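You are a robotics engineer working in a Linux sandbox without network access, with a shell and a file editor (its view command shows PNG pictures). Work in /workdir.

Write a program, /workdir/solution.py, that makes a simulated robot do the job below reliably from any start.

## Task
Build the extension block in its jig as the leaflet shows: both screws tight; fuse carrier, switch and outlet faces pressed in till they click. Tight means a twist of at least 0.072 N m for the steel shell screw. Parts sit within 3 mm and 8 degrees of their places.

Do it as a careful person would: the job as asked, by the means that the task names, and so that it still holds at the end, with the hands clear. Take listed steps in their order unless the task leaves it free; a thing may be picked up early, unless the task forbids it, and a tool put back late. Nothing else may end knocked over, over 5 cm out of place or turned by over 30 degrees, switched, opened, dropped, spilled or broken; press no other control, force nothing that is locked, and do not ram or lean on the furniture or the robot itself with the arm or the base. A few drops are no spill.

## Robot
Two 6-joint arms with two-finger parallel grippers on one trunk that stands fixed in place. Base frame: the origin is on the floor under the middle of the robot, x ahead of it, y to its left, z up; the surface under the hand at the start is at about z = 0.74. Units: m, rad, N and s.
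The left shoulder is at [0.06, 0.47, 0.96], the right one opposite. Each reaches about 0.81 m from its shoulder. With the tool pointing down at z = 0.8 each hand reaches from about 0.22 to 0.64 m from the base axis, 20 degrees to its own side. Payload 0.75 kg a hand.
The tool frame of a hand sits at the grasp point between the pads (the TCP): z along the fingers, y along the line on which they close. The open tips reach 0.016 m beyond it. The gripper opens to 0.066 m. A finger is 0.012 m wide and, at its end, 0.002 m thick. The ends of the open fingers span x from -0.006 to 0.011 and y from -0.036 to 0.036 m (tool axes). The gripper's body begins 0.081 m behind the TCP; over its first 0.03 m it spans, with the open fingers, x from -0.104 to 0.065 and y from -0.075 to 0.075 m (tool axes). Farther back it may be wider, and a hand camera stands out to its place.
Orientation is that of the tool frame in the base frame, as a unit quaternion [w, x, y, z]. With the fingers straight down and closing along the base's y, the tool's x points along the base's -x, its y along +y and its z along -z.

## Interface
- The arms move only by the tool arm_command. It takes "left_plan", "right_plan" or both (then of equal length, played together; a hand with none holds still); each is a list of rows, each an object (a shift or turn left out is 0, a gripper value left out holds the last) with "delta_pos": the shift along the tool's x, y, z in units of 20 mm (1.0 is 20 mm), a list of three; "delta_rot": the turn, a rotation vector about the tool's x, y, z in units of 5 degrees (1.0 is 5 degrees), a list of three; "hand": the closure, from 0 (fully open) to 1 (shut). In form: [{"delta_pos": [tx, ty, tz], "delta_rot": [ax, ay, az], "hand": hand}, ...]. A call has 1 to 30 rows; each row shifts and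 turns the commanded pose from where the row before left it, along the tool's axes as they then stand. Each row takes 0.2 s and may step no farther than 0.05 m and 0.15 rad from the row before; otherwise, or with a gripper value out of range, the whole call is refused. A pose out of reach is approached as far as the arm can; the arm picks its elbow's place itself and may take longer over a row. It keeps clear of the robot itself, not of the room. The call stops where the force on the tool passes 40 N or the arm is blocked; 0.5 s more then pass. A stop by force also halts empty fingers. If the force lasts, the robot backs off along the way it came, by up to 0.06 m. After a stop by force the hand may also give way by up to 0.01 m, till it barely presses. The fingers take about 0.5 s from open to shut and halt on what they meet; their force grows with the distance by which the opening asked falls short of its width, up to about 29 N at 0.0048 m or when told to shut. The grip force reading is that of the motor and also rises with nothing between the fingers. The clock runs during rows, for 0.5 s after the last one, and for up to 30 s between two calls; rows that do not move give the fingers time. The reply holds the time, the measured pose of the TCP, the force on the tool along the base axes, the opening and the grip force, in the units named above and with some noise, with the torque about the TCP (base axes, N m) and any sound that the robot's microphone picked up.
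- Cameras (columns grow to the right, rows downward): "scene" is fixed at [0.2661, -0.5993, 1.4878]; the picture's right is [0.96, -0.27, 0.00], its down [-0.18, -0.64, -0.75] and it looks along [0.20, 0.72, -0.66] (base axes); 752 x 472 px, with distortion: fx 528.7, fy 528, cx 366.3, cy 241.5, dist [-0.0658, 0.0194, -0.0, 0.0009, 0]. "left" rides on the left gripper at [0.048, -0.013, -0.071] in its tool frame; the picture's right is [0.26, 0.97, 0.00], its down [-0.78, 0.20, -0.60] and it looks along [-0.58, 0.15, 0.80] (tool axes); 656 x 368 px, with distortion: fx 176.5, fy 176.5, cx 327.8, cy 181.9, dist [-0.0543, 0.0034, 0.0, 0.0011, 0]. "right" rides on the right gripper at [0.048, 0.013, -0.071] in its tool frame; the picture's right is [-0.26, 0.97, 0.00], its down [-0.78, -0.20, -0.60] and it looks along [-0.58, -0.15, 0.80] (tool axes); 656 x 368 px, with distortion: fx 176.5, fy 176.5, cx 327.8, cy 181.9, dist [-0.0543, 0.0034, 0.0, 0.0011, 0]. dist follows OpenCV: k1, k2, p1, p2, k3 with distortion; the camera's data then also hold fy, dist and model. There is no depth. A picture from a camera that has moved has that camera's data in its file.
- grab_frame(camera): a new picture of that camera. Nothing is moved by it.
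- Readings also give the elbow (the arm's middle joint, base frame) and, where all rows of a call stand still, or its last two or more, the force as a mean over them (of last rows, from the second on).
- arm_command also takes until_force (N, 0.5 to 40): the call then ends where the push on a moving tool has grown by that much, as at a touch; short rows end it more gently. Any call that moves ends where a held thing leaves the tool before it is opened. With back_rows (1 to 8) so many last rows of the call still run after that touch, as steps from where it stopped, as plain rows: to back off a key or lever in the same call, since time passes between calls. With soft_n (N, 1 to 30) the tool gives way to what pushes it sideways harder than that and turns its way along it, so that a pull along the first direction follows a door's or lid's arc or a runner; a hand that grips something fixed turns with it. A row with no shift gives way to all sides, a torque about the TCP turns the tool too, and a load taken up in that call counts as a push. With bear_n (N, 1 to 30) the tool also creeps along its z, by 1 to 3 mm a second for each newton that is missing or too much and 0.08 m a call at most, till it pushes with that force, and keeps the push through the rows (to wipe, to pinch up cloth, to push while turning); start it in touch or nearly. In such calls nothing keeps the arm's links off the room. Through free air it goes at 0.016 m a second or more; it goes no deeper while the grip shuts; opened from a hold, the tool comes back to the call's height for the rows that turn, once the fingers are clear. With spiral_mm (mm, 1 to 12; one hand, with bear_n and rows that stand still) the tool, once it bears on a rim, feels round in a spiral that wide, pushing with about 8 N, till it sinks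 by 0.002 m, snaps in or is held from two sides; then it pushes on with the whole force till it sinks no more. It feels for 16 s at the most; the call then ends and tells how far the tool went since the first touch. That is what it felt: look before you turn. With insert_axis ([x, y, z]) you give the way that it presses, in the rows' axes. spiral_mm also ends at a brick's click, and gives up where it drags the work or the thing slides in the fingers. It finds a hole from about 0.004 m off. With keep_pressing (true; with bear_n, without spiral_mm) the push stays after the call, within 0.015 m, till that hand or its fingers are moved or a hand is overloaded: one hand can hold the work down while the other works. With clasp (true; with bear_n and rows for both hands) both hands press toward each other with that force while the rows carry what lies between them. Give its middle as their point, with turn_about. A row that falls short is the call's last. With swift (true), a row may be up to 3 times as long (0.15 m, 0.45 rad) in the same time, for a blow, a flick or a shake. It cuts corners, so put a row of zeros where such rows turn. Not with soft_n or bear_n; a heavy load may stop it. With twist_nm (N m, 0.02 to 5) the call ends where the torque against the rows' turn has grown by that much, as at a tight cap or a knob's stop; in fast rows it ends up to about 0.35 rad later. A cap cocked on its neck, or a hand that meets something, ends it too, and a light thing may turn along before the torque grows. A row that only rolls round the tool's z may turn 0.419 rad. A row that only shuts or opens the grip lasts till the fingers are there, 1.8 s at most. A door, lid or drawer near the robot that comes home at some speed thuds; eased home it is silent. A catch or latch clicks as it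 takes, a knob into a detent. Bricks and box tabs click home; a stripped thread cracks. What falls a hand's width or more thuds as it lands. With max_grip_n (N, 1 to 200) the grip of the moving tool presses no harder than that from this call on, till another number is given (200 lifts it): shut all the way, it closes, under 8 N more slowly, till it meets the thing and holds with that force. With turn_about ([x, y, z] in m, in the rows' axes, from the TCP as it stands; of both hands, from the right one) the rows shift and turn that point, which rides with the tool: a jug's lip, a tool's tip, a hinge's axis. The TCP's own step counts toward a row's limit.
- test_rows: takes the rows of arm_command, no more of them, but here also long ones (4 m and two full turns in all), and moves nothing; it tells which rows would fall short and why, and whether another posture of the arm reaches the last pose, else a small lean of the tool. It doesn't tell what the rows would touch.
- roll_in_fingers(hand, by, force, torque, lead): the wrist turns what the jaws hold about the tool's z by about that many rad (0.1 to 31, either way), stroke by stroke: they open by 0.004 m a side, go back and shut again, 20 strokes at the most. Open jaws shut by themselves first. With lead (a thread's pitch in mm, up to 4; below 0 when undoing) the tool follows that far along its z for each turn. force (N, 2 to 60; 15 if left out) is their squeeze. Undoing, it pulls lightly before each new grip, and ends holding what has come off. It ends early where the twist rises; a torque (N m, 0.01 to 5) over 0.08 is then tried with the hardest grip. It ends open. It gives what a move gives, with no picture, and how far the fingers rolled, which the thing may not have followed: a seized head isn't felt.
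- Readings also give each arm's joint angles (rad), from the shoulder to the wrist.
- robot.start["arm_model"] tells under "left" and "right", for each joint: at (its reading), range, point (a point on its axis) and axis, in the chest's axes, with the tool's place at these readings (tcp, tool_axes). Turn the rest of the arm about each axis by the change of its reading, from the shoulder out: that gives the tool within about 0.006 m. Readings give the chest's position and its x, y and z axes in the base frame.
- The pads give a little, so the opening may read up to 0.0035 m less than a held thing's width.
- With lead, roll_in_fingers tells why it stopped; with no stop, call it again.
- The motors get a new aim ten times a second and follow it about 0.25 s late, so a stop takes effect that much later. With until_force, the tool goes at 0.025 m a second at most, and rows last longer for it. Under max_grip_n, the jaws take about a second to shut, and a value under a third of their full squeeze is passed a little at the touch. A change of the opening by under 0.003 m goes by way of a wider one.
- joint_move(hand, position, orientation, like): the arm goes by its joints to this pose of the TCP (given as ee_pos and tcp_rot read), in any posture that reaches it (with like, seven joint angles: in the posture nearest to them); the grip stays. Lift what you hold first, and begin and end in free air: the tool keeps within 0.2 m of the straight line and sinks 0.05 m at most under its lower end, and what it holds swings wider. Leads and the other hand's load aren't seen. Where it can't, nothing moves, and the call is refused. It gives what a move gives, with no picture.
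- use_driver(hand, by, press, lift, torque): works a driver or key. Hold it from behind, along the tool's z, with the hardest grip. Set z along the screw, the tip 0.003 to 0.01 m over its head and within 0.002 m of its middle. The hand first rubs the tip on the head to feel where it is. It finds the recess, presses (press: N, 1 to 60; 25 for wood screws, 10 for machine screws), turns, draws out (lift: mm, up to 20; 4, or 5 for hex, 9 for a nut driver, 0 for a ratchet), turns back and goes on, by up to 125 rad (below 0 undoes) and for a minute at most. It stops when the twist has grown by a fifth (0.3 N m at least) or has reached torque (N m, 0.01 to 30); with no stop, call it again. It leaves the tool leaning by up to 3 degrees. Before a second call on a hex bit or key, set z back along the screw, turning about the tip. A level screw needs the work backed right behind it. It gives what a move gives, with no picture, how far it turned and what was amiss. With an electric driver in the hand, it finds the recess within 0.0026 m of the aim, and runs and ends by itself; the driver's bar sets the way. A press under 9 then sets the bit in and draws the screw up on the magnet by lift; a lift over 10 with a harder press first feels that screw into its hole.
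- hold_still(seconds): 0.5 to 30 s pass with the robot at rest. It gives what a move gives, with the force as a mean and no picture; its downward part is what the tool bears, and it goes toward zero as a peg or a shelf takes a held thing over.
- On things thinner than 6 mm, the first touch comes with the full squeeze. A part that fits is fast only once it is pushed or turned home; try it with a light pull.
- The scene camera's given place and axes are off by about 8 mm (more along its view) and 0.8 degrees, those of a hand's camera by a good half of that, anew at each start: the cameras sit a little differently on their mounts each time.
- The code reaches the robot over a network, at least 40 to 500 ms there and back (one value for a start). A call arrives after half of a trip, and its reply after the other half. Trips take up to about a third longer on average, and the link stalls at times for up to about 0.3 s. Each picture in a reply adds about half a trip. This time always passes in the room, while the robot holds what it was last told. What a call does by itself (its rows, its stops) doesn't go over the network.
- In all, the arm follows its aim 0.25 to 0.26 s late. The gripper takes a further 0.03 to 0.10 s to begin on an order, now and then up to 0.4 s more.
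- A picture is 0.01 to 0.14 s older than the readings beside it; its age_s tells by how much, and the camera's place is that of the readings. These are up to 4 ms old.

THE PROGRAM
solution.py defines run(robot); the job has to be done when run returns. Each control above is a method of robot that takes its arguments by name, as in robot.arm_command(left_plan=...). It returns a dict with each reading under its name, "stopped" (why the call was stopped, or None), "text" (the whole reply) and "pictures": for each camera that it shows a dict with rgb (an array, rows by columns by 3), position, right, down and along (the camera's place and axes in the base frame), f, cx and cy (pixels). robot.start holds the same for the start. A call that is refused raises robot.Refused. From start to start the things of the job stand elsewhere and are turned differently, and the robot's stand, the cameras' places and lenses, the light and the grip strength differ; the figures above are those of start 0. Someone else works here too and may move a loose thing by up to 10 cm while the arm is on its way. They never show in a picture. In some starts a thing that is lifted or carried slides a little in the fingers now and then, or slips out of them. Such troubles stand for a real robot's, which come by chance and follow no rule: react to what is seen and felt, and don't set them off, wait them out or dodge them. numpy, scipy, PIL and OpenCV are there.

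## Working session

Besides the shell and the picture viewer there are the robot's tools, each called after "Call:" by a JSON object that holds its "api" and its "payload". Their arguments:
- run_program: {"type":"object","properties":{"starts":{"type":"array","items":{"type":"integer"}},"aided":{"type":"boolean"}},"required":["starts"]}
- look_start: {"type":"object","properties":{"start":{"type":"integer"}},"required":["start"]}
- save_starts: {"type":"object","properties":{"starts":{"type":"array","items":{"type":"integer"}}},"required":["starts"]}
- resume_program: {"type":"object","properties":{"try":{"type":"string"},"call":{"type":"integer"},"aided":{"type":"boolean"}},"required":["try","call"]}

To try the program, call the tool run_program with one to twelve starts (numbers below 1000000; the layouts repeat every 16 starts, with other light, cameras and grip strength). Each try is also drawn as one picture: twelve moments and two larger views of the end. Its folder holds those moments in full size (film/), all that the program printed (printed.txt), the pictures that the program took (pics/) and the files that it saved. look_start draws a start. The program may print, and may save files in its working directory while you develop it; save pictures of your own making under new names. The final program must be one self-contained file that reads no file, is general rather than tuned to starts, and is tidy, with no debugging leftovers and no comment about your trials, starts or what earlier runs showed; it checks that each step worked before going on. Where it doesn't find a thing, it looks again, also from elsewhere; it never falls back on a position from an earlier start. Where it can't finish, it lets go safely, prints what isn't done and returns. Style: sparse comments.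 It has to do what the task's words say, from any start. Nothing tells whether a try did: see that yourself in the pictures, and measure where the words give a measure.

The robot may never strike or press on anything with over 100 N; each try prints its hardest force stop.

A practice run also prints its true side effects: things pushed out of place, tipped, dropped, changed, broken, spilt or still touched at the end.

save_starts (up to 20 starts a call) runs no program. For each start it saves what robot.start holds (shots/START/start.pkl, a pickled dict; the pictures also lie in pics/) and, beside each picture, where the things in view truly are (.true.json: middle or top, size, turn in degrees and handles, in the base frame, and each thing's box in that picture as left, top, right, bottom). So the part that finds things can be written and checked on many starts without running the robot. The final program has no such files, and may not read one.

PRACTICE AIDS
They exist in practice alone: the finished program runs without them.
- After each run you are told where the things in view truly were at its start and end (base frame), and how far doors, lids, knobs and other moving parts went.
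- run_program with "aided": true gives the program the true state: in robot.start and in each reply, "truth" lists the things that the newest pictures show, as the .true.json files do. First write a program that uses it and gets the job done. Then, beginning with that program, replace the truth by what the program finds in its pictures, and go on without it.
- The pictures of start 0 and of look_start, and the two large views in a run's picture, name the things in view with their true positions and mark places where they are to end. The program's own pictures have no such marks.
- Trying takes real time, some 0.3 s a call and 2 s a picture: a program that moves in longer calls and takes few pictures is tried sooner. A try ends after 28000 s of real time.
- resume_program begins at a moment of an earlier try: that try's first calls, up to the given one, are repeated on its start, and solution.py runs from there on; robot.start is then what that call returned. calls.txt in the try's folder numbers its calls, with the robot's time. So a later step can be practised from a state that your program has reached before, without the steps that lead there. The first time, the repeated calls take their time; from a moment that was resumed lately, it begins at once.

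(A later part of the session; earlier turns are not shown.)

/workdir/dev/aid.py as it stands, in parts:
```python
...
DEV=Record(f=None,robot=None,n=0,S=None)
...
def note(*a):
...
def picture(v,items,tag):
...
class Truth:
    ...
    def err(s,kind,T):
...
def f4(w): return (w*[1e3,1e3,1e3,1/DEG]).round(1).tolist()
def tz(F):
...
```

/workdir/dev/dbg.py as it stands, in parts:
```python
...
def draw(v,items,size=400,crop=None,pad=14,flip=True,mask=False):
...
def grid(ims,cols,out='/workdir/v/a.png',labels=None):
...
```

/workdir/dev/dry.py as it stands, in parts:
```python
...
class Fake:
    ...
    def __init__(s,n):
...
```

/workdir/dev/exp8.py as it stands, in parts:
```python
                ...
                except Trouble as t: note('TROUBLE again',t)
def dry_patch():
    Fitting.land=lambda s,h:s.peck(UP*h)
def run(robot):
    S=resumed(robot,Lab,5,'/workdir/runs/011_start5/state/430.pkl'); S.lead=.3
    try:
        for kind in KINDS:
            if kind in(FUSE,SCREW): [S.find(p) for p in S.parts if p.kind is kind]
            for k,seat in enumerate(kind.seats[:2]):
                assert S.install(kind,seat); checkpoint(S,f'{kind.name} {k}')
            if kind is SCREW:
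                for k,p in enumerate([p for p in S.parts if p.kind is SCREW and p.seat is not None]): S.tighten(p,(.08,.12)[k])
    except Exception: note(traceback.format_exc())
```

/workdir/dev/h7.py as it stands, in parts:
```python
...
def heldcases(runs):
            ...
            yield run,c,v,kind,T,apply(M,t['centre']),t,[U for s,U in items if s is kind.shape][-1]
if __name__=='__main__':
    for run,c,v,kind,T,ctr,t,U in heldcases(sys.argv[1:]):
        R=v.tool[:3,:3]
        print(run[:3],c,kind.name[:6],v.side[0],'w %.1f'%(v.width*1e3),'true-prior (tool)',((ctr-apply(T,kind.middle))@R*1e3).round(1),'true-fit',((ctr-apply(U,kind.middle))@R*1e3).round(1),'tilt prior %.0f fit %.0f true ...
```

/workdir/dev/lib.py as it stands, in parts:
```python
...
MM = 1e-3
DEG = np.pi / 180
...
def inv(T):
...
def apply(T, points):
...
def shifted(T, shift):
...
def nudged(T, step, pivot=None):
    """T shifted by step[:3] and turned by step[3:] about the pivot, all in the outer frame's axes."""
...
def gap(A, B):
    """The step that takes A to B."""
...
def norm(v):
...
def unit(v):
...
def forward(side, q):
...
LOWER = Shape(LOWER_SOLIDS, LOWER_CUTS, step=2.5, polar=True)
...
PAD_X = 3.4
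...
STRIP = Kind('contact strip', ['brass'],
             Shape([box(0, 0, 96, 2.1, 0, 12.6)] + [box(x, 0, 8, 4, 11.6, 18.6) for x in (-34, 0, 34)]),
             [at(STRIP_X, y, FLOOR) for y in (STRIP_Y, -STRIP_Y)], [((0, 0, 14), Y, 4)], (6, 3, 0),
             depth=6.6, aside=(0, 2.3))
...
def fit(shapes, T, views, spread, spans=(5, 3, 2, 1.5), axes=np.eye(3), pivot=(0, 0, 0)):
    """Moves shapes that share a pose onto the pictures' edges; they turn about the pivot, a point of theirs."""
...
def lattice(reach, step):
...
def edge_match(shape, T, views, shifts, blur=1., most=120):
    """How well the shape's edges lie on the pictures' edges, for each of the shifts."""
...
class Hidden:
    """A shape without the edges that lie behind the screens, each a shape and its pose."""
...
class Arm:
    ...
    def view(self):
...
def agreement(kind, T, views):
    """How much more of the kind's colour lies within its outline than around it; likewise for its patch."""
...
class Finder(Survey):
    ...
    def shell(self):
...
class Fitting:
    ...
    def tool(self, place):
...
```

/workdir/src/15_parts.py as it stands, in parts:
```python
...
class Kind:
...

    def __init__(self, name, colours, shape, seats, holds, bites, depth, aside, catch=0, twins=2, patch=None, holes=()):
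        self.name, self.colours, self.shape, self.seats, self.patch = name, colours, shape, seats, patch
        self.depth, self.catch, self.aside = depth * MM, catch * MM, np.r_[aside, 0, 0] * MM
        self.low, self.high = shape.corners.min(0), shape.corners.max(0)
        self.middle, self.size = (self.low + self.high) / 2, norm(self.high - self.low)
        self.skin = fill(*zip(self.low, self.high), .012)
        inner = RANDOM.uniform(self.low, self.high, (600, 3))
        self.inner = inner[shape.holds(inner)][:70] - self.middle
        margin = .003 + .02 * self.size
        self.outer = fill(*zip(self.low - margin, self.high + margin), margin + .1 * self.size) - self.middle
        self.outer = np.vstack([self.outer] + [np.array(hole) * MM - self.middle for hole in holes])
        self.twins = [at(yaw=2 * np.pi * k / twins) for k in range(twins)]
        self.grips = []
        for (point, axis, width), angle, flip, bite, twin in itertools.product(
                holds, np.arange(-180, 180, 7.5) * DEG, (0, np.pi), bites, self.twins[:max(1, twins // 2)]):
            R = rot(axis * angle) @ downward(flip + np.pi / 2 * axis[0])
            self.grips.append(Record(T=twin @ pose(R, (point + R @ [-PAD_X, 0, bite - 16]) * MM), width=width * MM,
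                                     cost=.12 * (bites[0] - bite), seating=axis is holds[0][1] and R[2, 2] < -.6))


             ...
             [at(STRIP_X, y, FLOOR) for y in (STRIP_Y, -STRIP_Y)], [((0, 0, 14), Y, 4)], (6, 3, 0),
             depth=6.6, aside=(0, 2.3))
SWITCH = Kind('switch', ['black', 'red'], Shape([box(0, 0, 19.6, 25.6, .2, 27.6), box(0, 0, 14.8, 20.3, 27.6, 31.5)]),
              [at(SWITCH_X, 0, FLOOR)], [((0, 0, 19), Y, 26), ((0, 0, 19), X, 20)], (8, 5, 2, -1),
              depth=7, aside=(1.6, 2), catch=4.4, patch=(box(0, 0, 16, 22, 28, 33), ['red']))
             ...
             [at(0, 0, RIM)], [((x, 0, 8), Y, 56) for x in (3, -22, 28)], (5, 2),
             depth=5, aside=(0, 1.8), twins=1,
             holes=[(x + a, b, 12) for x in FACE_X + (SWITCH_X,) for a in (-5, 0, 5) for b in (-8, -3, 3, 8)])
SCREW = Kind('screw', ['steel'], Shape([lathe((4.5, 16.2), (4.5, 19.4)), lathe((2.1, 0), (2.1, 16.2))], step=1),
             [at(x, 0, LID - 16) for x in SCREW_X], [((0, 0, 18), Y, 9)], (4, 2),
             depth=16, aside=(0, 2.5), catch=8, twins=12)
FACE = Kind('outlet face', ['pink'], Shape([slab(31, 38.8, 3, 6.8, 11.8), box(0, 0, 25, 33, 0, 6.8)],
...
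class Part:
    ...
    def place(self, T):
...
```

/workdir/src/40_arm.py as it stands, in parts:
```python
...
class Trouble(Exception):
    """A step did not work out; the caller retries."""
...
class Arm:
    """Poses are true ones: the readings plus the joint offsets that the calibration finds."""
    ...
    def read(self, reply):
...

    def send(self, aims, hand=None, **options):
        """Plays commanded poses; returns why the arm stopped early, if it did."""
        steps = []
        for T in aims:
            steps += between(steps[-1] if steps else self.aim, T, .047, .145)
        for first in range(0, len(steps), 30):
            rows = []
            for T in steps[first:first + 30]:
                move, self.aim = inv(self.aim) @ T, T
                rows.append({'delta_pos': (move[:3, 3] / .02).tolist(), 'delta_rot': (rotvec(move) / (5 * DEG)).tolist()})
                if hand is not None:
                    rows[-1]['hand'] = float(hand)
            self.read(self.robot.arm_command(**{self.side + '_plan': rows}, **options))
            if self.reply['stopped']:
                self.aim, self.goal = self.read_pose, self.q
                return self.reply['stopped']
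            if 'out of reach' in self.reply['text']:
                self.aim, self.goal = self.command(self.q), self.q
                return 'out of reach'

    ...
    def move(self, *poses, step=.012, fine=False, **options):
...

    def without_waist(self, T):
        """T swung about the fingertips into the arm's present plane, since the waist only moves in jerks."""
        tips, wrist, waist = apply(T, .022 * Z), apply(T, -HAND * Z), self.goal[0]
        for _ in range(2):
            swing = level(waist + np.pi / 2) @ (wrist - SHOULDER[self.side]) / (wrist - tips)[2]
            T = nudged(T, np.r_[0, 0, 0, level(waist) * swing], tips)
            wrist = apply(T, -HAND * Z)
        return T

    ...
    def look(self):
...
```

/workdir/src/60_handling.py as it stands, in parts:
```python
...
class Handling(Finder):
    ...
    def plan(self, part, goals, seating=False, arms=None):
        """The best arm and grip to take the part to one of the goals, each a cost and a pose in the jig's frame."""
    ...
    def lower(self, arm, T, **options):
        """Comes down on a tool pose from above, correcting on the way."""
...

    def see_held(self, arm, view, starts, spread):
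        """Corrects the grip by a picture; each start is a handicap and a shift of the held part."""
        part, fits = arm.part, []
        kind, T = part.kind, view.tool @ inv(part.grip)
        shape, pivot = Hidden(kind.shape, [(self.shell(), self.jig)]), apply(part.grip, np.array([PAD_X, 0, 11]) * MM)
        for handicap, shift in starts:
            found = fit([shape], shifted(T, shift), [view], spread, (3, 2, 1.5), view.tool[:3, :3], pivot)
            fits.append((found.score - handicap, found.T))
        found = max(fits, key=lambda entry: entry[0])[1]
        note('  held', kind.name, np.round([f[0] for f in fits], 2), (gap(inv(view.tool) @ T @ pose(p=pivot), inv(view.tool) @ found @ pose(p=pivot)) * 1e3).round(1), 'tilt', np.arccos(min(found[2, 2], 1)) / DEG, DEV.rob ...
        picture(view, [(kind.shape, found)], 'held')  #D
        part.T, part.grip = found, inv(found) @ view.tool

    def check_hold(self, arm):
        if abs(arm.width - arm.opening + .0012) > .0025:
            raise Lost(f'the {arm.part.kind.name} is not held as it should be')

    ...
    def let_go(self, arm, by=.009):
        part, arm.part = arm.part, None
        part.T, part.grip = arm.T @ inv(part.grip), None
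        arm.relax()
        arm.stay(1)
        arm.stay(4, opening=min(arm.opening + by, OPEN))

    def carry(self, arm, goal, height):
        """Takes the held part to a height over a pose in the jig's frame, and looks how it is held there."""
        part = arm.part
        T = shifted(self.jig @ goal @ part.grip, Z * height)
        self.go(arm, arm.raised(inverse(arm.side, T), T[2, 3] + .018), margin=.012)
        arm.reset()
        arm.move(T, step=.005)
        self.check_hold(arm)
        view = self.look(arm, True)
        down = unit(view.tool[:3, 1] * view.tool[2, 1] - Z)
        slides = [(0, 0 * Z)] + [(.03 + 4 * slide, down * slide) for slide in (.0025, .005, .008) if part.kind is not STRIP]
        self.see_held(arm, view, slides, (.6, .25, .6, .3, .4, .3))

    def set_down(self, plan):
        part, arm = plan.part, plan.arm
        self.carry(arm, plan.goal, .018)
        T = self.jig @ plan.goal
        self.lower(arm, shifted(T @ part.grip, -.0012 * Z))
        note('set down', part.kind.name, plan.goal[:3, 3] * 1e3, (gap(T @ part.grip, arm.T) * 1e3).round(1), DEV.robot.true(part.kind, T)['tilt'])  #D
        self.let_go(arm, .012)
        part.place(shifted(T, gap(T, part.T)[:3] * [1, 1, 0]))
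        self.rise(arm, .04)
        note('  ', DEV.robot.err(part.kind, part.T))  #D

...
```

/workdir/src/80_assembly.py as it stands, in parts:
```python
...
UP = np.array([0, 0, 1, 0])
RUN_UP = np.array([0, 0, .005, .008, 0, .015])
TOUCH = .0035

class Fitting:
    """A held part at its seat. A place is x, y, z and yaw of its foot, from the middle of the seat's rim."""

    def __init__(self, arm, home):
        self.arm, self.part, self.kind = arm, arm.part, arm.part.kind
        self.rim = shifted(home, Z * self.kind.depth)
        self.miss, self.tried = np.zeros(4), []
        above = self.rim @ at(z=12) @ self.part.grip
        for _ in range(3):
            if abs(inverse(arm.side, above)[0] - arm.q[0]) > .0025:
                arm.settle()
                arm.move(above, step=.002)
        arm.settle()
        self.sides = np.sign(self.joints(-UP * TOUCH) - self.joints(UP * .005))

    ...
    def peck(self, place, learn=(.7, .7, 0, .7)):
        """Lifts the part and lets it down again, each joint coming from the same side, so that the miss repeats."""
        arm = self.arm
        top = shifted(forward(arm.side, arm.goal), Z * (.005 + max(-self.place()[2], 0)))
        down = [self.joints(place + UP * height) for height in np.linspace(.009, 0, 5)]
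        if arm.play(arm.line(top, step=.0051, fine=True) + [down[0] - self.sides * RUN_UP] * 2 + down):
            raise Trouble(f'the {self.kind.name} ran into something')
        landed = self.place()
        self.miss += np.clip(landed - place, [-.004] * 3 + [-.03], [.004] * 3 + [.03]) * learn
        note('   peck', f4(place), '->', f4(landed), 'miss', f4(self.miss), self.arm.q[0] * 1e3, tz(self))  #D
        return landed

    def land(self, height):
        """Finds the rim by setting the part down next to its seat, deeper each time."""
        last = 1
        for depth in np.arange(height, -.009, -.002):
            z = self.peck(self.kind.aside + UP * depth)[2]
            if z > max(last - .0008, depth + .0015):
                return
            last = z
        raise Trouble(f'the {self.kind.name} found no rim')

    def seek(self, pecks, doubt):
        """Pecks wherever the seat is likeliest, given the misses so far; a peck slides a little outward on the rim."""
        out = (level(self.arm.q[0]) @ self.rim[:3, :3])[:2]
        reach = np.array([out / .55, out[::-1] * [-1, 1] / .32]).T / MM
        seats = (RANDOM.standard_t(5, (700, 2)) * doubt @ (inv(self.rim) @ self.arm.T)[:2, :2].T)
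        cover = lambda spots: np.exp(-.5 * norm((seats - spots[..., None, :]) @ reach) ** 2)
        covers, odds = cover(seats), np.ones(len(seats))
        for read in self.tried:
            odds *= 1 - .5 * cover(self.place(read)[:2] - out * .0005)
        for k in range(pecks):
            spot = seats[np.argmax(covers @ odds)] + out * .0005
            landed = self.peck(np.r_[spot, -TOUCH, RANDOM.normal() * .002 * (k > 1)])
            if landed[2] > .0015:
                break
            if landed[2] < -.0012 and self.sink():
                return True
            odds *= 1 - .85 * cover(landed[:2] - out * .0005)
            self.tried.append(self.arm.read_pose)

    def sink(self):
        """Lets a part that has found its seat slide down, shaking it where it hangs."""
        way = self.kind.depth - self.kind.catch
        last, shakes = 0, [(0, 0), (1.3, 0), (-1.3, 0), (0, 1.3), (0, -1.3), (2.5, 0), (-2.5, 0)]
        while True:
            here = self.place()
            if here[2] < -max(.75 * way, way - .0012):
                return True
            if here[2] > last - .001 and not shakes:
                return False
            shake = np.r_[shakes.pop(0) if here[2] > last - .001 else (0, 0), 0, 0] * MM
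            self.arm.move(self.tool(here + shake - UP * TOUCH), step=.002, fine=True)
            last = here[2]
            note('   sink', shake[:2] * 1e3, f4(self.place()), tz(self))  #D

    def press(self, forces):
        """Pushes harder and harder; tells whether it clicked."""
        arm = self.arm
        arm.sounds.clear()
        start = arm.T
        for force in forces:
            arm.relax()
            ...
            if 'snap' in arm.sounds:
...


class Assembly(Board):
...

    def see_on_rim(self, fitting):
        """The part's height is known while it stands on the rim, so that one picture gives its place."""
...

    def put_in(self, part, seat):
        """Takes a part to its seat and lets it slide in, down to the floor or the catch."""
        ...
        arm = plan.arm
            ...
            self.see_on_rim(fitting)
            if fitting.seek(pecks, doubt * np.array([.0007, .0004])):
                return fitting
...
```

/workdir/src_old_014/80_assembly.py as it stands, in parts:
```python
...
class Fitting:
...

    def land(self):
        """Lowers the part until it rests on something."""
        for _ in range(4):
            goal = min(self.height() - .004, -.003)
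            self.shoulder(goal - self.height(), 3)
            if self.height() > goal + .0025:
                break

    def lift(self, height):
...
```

```bash
cd /workdir/dev; cat > h8.py <<'E'
from h7 import *
def held_pose(kind,view,T,jig,floor,wc=.7,ps=30,px=.016,shell=LOWER):
    axes=view.tool[:3,:3]; pad=apply(view.tool,np.array([PAD_X,0,11])*MM); ahead=unit(np.cross(axes[:,1],Z))
    shape=Hidden(kind.shape,[(shell,jig)]); steps=lattice((5,0,0),.5)
    shifts=steps[:,:1]*ahead; fits=[]
    for swing in np.arange(-15,16,3)*DEG:
        U=nudged(T,np.r_[0,0,0,axes[:,1]*swing],pad); U=shifted(U,Z*(floor-apply(U,kind.middle)[2]))
        costs=(steps[:,0]/px)**2+(swing/(ps*DEG))**2
        k=np.argmax(edge_match(shape,U,[view],shifts,.8)-costs)
        U=shifted(U,shifts[k]); f=fit([shape],U,[view],(.6,.3,.2,.3,1.2,.4),(2,1.5),axes,kind.middle)
        col=agreement(kind,f.T,[view]); fits.append((f.score+wc*col[0]+.3*col[1]-costs[k],f.score,col[0],swing/DEG,f.T))
    return sorted(fits,key=lambda f:-f[0])
if __name__=='__main__':
    A=Record(mat_colour=None); ims=[];lab=[]
    want={'011':[291,308,324,821,869,937],'012':[259,379,401,443,497,535,573,595,652,703,709,736,813,878],'014':[143,147,179,186,204,220,243],'015':[181,186,212,234,251]}
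    for run,c,v,kind,T,ctr,t,U in heldcases(['011_start5','012_start5','014_start5','015_start5']):
        if c not in want[run[:3]] or kind is STRIP: continue
        v.arm=Record(mat_colour=None); R=v.tool[:3,:3]
        if c==251: T=shifted(T,Z*.0079)
        t0=time.time(); F=held_pose(kind,v,T,v.jig,ctr[2]); U=F[0][-1]
        print(run[:3],c,kind.name[:6],'x err prior %.1f fit %.1f'%tuple(((ctr-apply(W,kind.middle))@R*1e3)[0] for W in(T,U)),'tilt prior %.0f fit %.0f true'%(np.arccos(min(T[2,2],1))/DEG,np.arccos(min(U[2,2],1))/DEG),t['tilt'],[np.round(f[:4],2).tolist() for f in F[:2]],'%.1fs'%(time.time()-t0))
        if c in(147,186,234,709,443,937) : ims.append(draw(v,[(kind.shape,U)],400,[260,70,400,210],flip=False)); lab.append(c)
    grid(ims,4,labels=lab)
E
python3 h8.py
```

```text
011 291 outlet x err prior 1.5 fit 1.0 tilt prior 1 fit 1 true 1 [[1.26, 0.66, 0.87, 0.0], [1.24, 0.64, 0.87, -3.0]] 0.2s
011 308 outlet x err prior -0.4 fit 1.1 tilt prior 0 fit 0 true 0 [[1.1, 0.51, 0.85, 0.0], [1.09, 0.52, 0.85, -3.0]] 0.2s
011 324 switch x err prior 0.1 fit -0.4 tilt prior 1 fit 7 true 4 [[1.2, 0.37, 0.86, -6.0], [1.16, 0.37, 0.82, 0.0]] 0.2s
011 821 outlet x err prior 0.3 fit 0.0 tilt prior 1 fit 1 true 1 [[1.04, 0.49, 0.78, 0.0], [1.03, 0.5, 0.78, 3.0]] 0.3s
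011 869 outlet x err prior 0.8 fit 1.3 tilt prior 0 fit 2 true 1 [[1.05, 0.51, 0.79, -3.0], [1.04, 0.51, 0.77, 3.0]] 0.2s
011 937 outlet x err prior -1.6 fit -1.5 tilt prior 2 fit 2 true 2 [[1.35, 0.7, 0.93, 0.0], [1.34, 0.7, 0.93, -3.0]] 0.2s
012 259 switch x err prior -1.4 fit -0.3 tilt prior 1 fit 3 true 1 [[0.99, 0.44, 0.41, 0.0], [0.97, 0.43, 0.41, -3.0]] 0.2s
012 379 switch x err prior -1.4 fit -2.5 tilt prior 0 fit 1 true 1 [[1.01, 0.48, 0.36, 0.0], [0.99, 0.48, 0.36, 3.0]] 0.2s
012 401 switch x err prior -1.4 fit -2.1 tilt prior 3 fit 3 true 4 [[1.03, 0.51, 0.38, 3.0], [0.99, 0.44, 0.42, -3.0]] 0.3s
012 443 switch x err prior 3.2 fit 3.9 tilt prior 5 fit 6 true 3 [[0.96, 0.45, 0.42, -6.0], [0.94, 0.44, 0.34, 0.0]] 0.2s
012 497 switch x err prior 3.4 fit 4.1 tilt prior 2 fit 4 true 2 [[1.03, 0.5, 0.46, -6.0], [1.02, 0.48, 0.41, -3.0]] 0.2s
012 535 switch x err prior 3.6 fit 3.7 tilt prior 1 fit 4 true 2 [[1.0, 0.48, 0.43, -3.0], [0.97, 0.46, 0.36, 0.0]] 0.2s
012 573 switch x err prior -0.4 fit 0.1 tilt prior 2 fit 4 true 0 [[0.98, 0.48, 0.45, -9.0], [0.97, 0.43, 0.44, -6.0]] 0.3s
012 595 switch x err prior 4.3 fit 4.5 tilt prior 1 fit 6 true 2 [[1.01, 0.47, 0.45, -6.0], [0.99, 0.48, 0.37, -3.0]] 0.2s
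012 652 switch x err prior 4.3 fit 4.7 tilt prior 3 fit 5 true 0 [[0.98, 0.44, 0.44, -6.0], [0.97, 0.45, 0.37, 0.0]] 0.2s
012 703 cord s x err prior 0.5 fit 0.4 tilt prior 1 fit 1 true 1 [[0.66, 0.33, 0.48, 0.0], [0.64, 0.31, 0.48, -3.0]] 0.2s
012 709 cord s x err prior 2.4 fit 0.4 tilt prior 0 fit 10 true 13 [[0.52, 0.31, 0.43, 9.0], [0.5, 0.24, 0.39, 3.0]] 0.2s
012 736 cord s x err prior 2.5 fit 1.5 tilt prior 0 fit 4 true 13 [[0.6, 0.3, 0.44, 3.0], [0.57, 0.29, 0.45, 6.0]] 0.3s
012 813 cord s x err prior 2.3 fit 1.1 tilt prior 0 fit 3 true 12 [[0.63, 0.32, 0.46, 3.0], [0.61, 0.29, 0.46, 0.0]] 0.3s
012 878 cord s x err prior 2.1 fit 1.4 tilt prior 1 fit 5 true 13 [[0.58, 0.26, 0.46, 3.0], [0.54, 0.23, 0.45, 0.0]] 0.3s
014 143 switch x err prior 0.1 fit 0.4 tilt prior 0 fit 2 true 1 [[1.07, 0.46, 0.51, -3.0], [1.02, 0.44, 0.52, -6.0]] 0.3s
014 147 switch x err prior 0.2 fit 0.4 tilt prior 1 fit 11 true 8 [[0.98, 0.47, 0.49, -9.0], [0.93, 0.48, 0.38, 6.0]] 0.3s
014 179 switch x err prior -3.3 fit -4.5 tilt prior 6 fit 8 true 10 [[0.98, 0.49, 0.35, 3.0], [0.94, 0.44, 0.36, 0.0]] 0.3s
014 186 switch x err prior -4.0 fit -4.1 tilt prior 1 fit 2 true 18 [[0.96, 0.41, 0.44, 0.0], [0.96, 0.47, 0.36, 3.0]] 0.3s
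014 204 switch x err prior -5.7 fit -4.0 tilt prior 1 fit 2 true 16 [[0.93, 0.41, 0.42, -3.0], [0.92, 0.47, 0.33, 6.0]] 0.3s
014 220 switch x err prior -0.2 fit -4.4 tilt prior 7 fit 6 true 12 [[0.85, 0.44, 0.36, -3.0], [0.84, 0.44, 0.35, 0.0]] 0.3s
014 243 switch x err prior -1.5 fit -3.4 tilt prior 2 fit 3 true 22 [[0.74, 0.32, 0.4, 0.0], [0.73, 0.38, 0.42, -9.0]] 0.3s
015 181 switch x err prior -0.4 fit -0.5 tilt prior 1 fit 3 true 0 [[1.06, 0.48, 0.48, -3.0], [1.03, 0.47, 0.49, -6.0]] 0.3s
015 186 switch x err prior 0.5 fit -0.2 tilt prior 1 fit 2 true 1 [[1.09, 0.51, 0.48, -3.0], [1.05, 0.48, 0.46, 0.0]] 0.3s
015 212 fuse c x err prior -1.1 fit -0.4 tilt prior 1 fit 1 true 0 [[1.09, 0.51, 0.82, 0.0], [0.98, 0.45, 0.83, -3.0]] 0.3s
015 234 fuse c x err prior 1.9 fit -1.5 tilt prior 0 fit 2 true 4 [[1.26, 0.55, 0.75, 3.0], [1.13, 0.57, 0.87, -3.0]] 0.3s
015 251 fuse c x err prior 1.4 fit 0.3 tilt prior 0 fit 3 true 4 [[0.95, 0.39, 0.85, -3.0], [0.92, 0.42, 0.84, -6.0]] 0.3s
```

View /workdir/v/a.png

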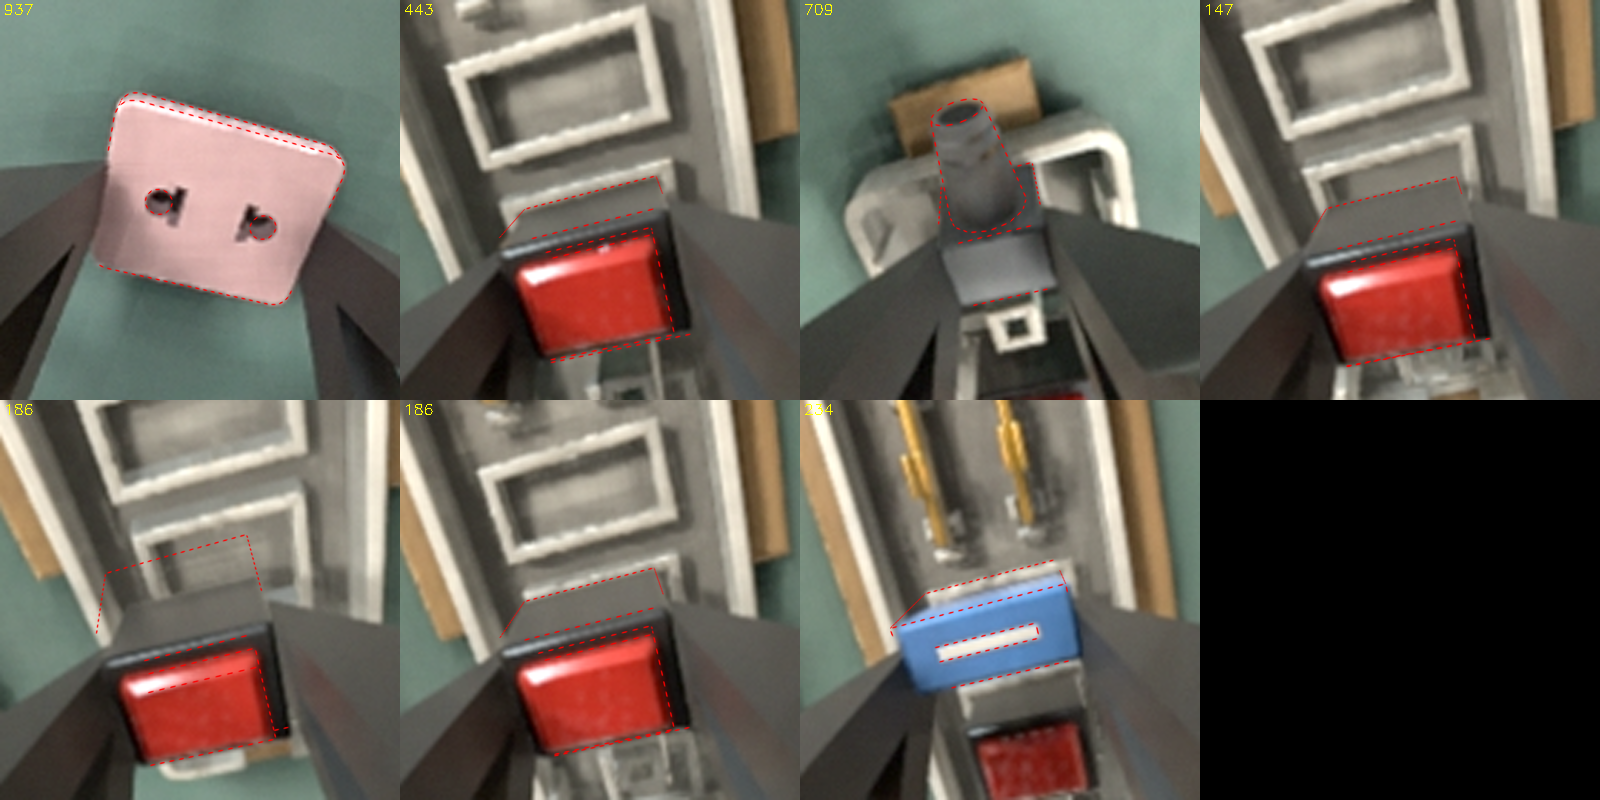

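```bash
cd /workdir; cp -r src src_old_015; python3 - <<'E'
import re
def sub(f,a,b,n=1):
    s=open(f).read(); assert a in s,(f,a); open(f,'w').write(s.replace(a,b,n))
def cut(f,a,b,new):
    s=open(f).read(); i=s.index(a); j=s.index(b,i); open(f,'w').write(s[:i]+new+s[j:])
A='src/40_arm.py'
sub(A,"def send(self, aims, hand=None, **options):","def send(self, aims, hand=None, stride=.047, **options):")
sub(A,"self.aim, T, .047, .145)","self.aim, T, stride, .145)")
sub(A,"    def without_waist(self, T):",'''    def feel_down(self, most):
        """Sinks in small steps until the hand no longer follows; tells whether it met something."""
        heights = [self.T[2, 3]]
        for _ in range(round(most / .002) + 2):
            self.move(shifted(forward(self.side, self.goal), -.002 * Z), fine=True)
            heights.append(self.T[2, 3])
            if len(heights) > 2 and heights[-3] - heights[-1] < .0011:
                note('   felt', (np.diff(heights) * 1e3).round(1))  #D
                return True

    def without_waist(self, T):''')
H='src/60_handling.py'
cut(H,"    def see_held(","    def check_hold",'''    def see_held(self, arm, view, floor=None):
        """Corrects the grip, since a part can slide and swing between the pads; floor is its height, if known."""
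        part, axes, fits = arm.part, view.tool[:3, :3], []
        kind, T = part.kind, view.tool @ inv(part.grip)
        shape, pad = Hidden(kind.shape, [(self.shell(), self.jig)]), apply(view.tool, np.array([PAD_X, 0, 11]) * MM)
        steps = lattice((5, 0, 0), .5) if floor else lattice((4, 0, 4), 1) - [0, 0, .002]
        shifts = steps[:, :1] * unit(np.cross(axes[:, 1], Z)) + steps * Z
        for swing in np.arange(-6, 7) * min(3 * DEG, .004 / kind.size):
            U = nudged(T, np.r_[0, 0, 0, axes[:, 1] * swing], pad)
            U = shifted(U, Z * (floor - apply(U, kind.shape.corners)[:, 2].min())) if floor else U
            costs = (norm(steps) / .016) ** 2 + (swing / .45) ** 2
            k = np.argmax(edge_match(shape, U, [view], shifts, .8) - costs)
            found = fit([shape], shifted(U, shifts[k]), [view], (.6, .3, .2 if floor else .6, .3, .8, .4), (2, 1.5), axes,
                        kind.middle)
            fits.append((found.score + agreement(kind, found.T, [view])[0] * (kind is not SCREW) - costs[k], found.T))
        worth, found = max(fits, key=lambda entry: entry[0])
        note('  held', kind.name, worth, (gap(inv(view.tool) @ T, inv(view.tool) @ found) * [1e3, 1e3, 1e3, 57, 57, 57]).round(1), DEV.robot.err(kind, found))  #D
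        picture(view, [(kind.shape, found)], 'held')  #D
        part.T, part.grip = found, inv(found) @ view.tool

''')
cut(H,'        """Takes the held part to a height','        part = arm.part','        """Takes the held part to a height over a pose in the jig\'s frame."""\n')
cut(H,"        down = unit(view.tool","    def set_down",'''        if part.kind.size > .09:
            self.see_held(arm, view)

''')
sub(H,"        self.lower(arm, shifted(T @ part.grip, -.0012 * Z))\n","        self.lower(arm, shifted(T @ part.grip, .003 * Z))\n        arm.feel_down(.008)\n")
sub(H,"self.carry(arm, plan.goal, .018)","self.carry(arm, plan.goal, .02)")
P='src/15_parts.py'
sub(P,"depth=6.6, aside=(0, 2.3))","depth=6.6)")
sub(P,"depth=5, aside=(0, 1.8), twins=1,","depth=5, twins=1,")
sub(P,"depth, aside, catch=0,","depth, aside=(0, 0), catch=0,")
sub(P,"aside=(0, 2.5)","aside=(0, 3.5)")
S='src/80_assembly.py'
sub(S,"TOUCH = .0035","TOUCH = .004")
sub(S,"* 2 + down):","* 2 + down, stride=self.stride):")
sub(S,"    def __init__(self, arm, home):","    stride = .005\n\n    def __init__(self, arm, home):")
cut(S,"    def land(","    def seek",'''    def land(self):
        """Finds the rim by touch."""
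        self.peck(self.kind.aside + UP * .007)
        if not self.arm.feel_down(.011 + self.kind.depth):
            raise Trouble(f'the {self.kind.name} found no rim')
        note('   landed', f4(self.place()), tz(self))  #D

''')
cut(S,"        last, shakes = 0,","    def press",'''        last, shakes = 0, [(1.3, 0, 0), (-1.3, 0, 0), (0, 1.3, 0), (0, -1.3, 0), (2.5, 0, 0), (-2.5, 0, 0), (0, 0, 0)][::-1]
        shakes = [(0, y, turn) for y in (1, -1) for turn in (14, -14) if self.kind.size > .09] + shakes
        while True:
            here = self.place()
            if here[2] < -max(.75 * way, way - .0012):
                return True
            if here[2] > last - .001 and not shakes:
                return False
            shake = np.insert(shakes.pop() if here[2] > last - .001 else (0., 0, 0), 2, 0) * MM
            self.arm.move(self.tool(here + shake - UP * TOUCH), step=.002, fine=True)
            last = here[2]
            note('   sink', shake * 1e3, f4(self.place()), tz(self))  #D

''')
cut(S,"    def see_on_rim","    def put_in",'')
cut(S,"        for _ in range(2):\n            fitting.peck","            if fitting.seek",'''        fitting.peck(part.kind.aside + UP * .011, learn=(.8, .8, 0, .8))
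        fitting.peck(part.kind.aside + UP * .009, learn=.8)
        for pecks, doubt in (9, 1), (12, 1.4), (14, 1.8):
            fitting.land()
            self.check_hold(arm)
            if not part.kind.aside.any() and fitting.place()[2] < -.0015 and fitting.sink():
                return fitting
            self.see_held(arm, self.look(arm, True, True), fitting.rim[2, 3])
            note('  on rim', f4(fitting.place()), tz(fitting))  #D
''')
sub('dev/exp8.py',"    Fitting.land=lambda s,h:s.peck(UP*h)","    Arm.feel_down=lambda s,h:True")
sub('dev/exp8.py',"def dry_patch():","""_land=Fitting.land
def land(s):
    if s.kind is SWITCH and not hasattr(DEV,'ab'):
        DEV.ab=1; m=s.miss.copy()
        for stride in(.047,.005,.003):
            s.stride=stride; L=np.array([s.peck(s.kind.aside+UP*.012,learn=0) for _ in range(9)])[1:]; note('AB',stride,f4(L.mean(0)),f4(L.std(0)))
        s.stride=.005
    _land(s)
Fitting.land=land
def dry_patch():""")
E
sed -i 's/dry.py//' /dev/null; cd dev; python3 build.py exp8; timeout 500 python3 dry.py 5; grep -c . /tmp/log.txt; grep -E "TROUBLE|Error|DONE|TIGHT|Trace" /tmp/log.txt | cut -c1-150
```

```text
time 626.200000000002 calls 338 pics 63
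298
[27 46s c3] DONE contact strip true [-205.    0.    9.] yaw 0 tilt 0 z [0, 19] 0.75 0.5 [0. 0. 0. 0. 0. 0.] ['snap']
[53 93s c5] DONE contact strip true [-205.    0.    9.] yaw 0 tilt 0 z [0, 19] 0.75 0.5 [0. 0. 0. 0. 0. 0.] ['snap']
[105 243s c7] DONE switch true [189.  53.  16.] yaw 13 tilt 0 z [0, 32] 0.75 0.5 [0. 0. 0. 0. 0. 0.] ['snap']
[135 307s c10] DONE fuse carrier true [ 159. -149.   15.] yaw -79 tilt 0 z [0, 30] 0.75 0.5 [0. 0. 0. 0. 0. 0.] ['snap']
[160 353s c11] DONE cord sleeve true [-103.   64.   10.] yaw 248 tilt 0 z [0, 20] 0.75 0.5 [0. 0. 0. 0. 0. 0.] ['snap']
[184 396s c13] DONE upper shell true [  -0. -107.    7.] yaw 0 tilt 0 z [0, 14] 0.75 0.5 [0. 0. 0. 0. 0. 0.] ['snap']
[235 490s c18] DONE screw true [ -16. -178.   -2.] yaw 49 tilt 0 z [-12, 8] 0.75 0.5 [0. 0. 0. 0. 0. 0.] ['snap']
[260 530s c19] DONE screw true [ -16. -178.   -2.] yaw 49 tilt 0 z [-12, 8] 0.75 0.5 [0. 0. 0. 0. 0. 0.] ['snap']
[275 541s c19] TIGHT true [ -16. -178.   -2.] yaw 49 tilt 0 z [-12, 8]
[291 556s c20] TIGHT true [ -16. -178.   -2.] yaw 49 tilt 0 z [-12, 8]
[315 593s c20] DONE outlet face true [-113. -227.   -6.] yaw 235 tilt 0 z [-12, 0] 0.75 0.5 [0. 0. 0. 0. 0. 0.] ['snap']
[338 626s c21] DONE outlet face true [-113. -227.   -6.] yaw 235 tilt 0 z [-12, 0] 0.75 0.5 [0. 0. 0. 0. 0. 0.] ['snap']sed: couldn't edit /dev/null: not a regular file
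```

Call:
{"api": "resume_program", "payload": {"try": "011_start5", "call": 430, "aided": true}}

```text
start 5: the program ran to its end; ended at 2678 s after 622 calls; force stops 0; side effects: block lower was pushed out of place; picture: runs/016_start5/film.png
truly, at the start (base frame, m): grey cord sleeve middle [0.614, 0.148, 0.762], turned 158.0 degrees; upper block shell middle [0.443, 0.045, 0.759], turned -90.0 degrees; brass contact strip middle [0.59, 0.25, 0.761], turned -90.0 degrees; brass contact strip middle [0.55, 0.25, 0.761], turned -90.0 degrees; blue fuse carrier middle [0.401, -0.114, 0.767], turned -169.0 degrees; black mains switch middle [0.603, -0.144, 0.768], turned -77.0 degrees; steel shell screw middle [0.339, 0.043, 0.75], turned -117.0 degrees; steel shell screw middle [0.372, 0.061, 0.75], turned -41.0 degrees; pink outlet face middle [0.716, 0.313, 0.746], turned -137.0 degrees; pink outlet face middle [0.35, -0.077, 0.746], turned -90.0 degrees; pink outlet face middle [0.323, 0.158, 0.746], turned 145.0 degrees; cross screwdriver middle [0.444, -0.192, 0.858], turned 92.0 degrees; extension block work board middle [0.505, 0.045, 0.775], turned -90.0 degrees; panda eye middle [0.478, 0.405, 0.761], turned -90.0 degrees; lower block shell middle [0.55, 0.045, 0.765], turned -90.0 degrees; black panda ear middle [0.424, 0.485, 0.763], turned -90.0 degrees
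truly, at the end (base frame, m): upper block shell middle [0.466, 0.04, 0.78], turned -128.0 degrees; brass contact strip middle [0.48, 0.075, 0.767], turned 52.0 degrees; brass contact strip middle [0.495, 0.064, 0.764], turned 52.0 degrees; blue fuse carrier middle [0.448, 0.018, 0.777], turned 52.0 degrees; black mains switch middle [0.431, -0.004, 0.783], turned 51.0 degrees; steel shell screw middle [0.527, 0.119, 0.775], turned 120.0 degrees; steel shell screw middle [0.418, -0.022, 0.793], turned -62.0 degrees; pink outlet face middle [0.716, 0.313, 0.746], turned -137.0 degrees; pink outlet face middle [0.411, 0.124, 0.758], turned 89.0 degrees; pink outlet face middle [0.424, 0.076, 0.758], turned 82.0 degrees; extension block work board middle [0.373, 0.046, 0.775], turned -90.0 degrees; lower block shell middle [0.463, 0.04, 0.77], turned -128.0 degrees; cross screwdriver middle [0.316, -0.19, 0.858], turned 152.0 degrees; panda eye middle [0.478, 0.405, 0.761], turned -90.0 degrees; pink panda nose middle [0.478, 0.46, 0.761], turned -90.0 degrees; grey dimmer module middle [0.45, -0.43, 0.77], turned -90.0 degrees
```

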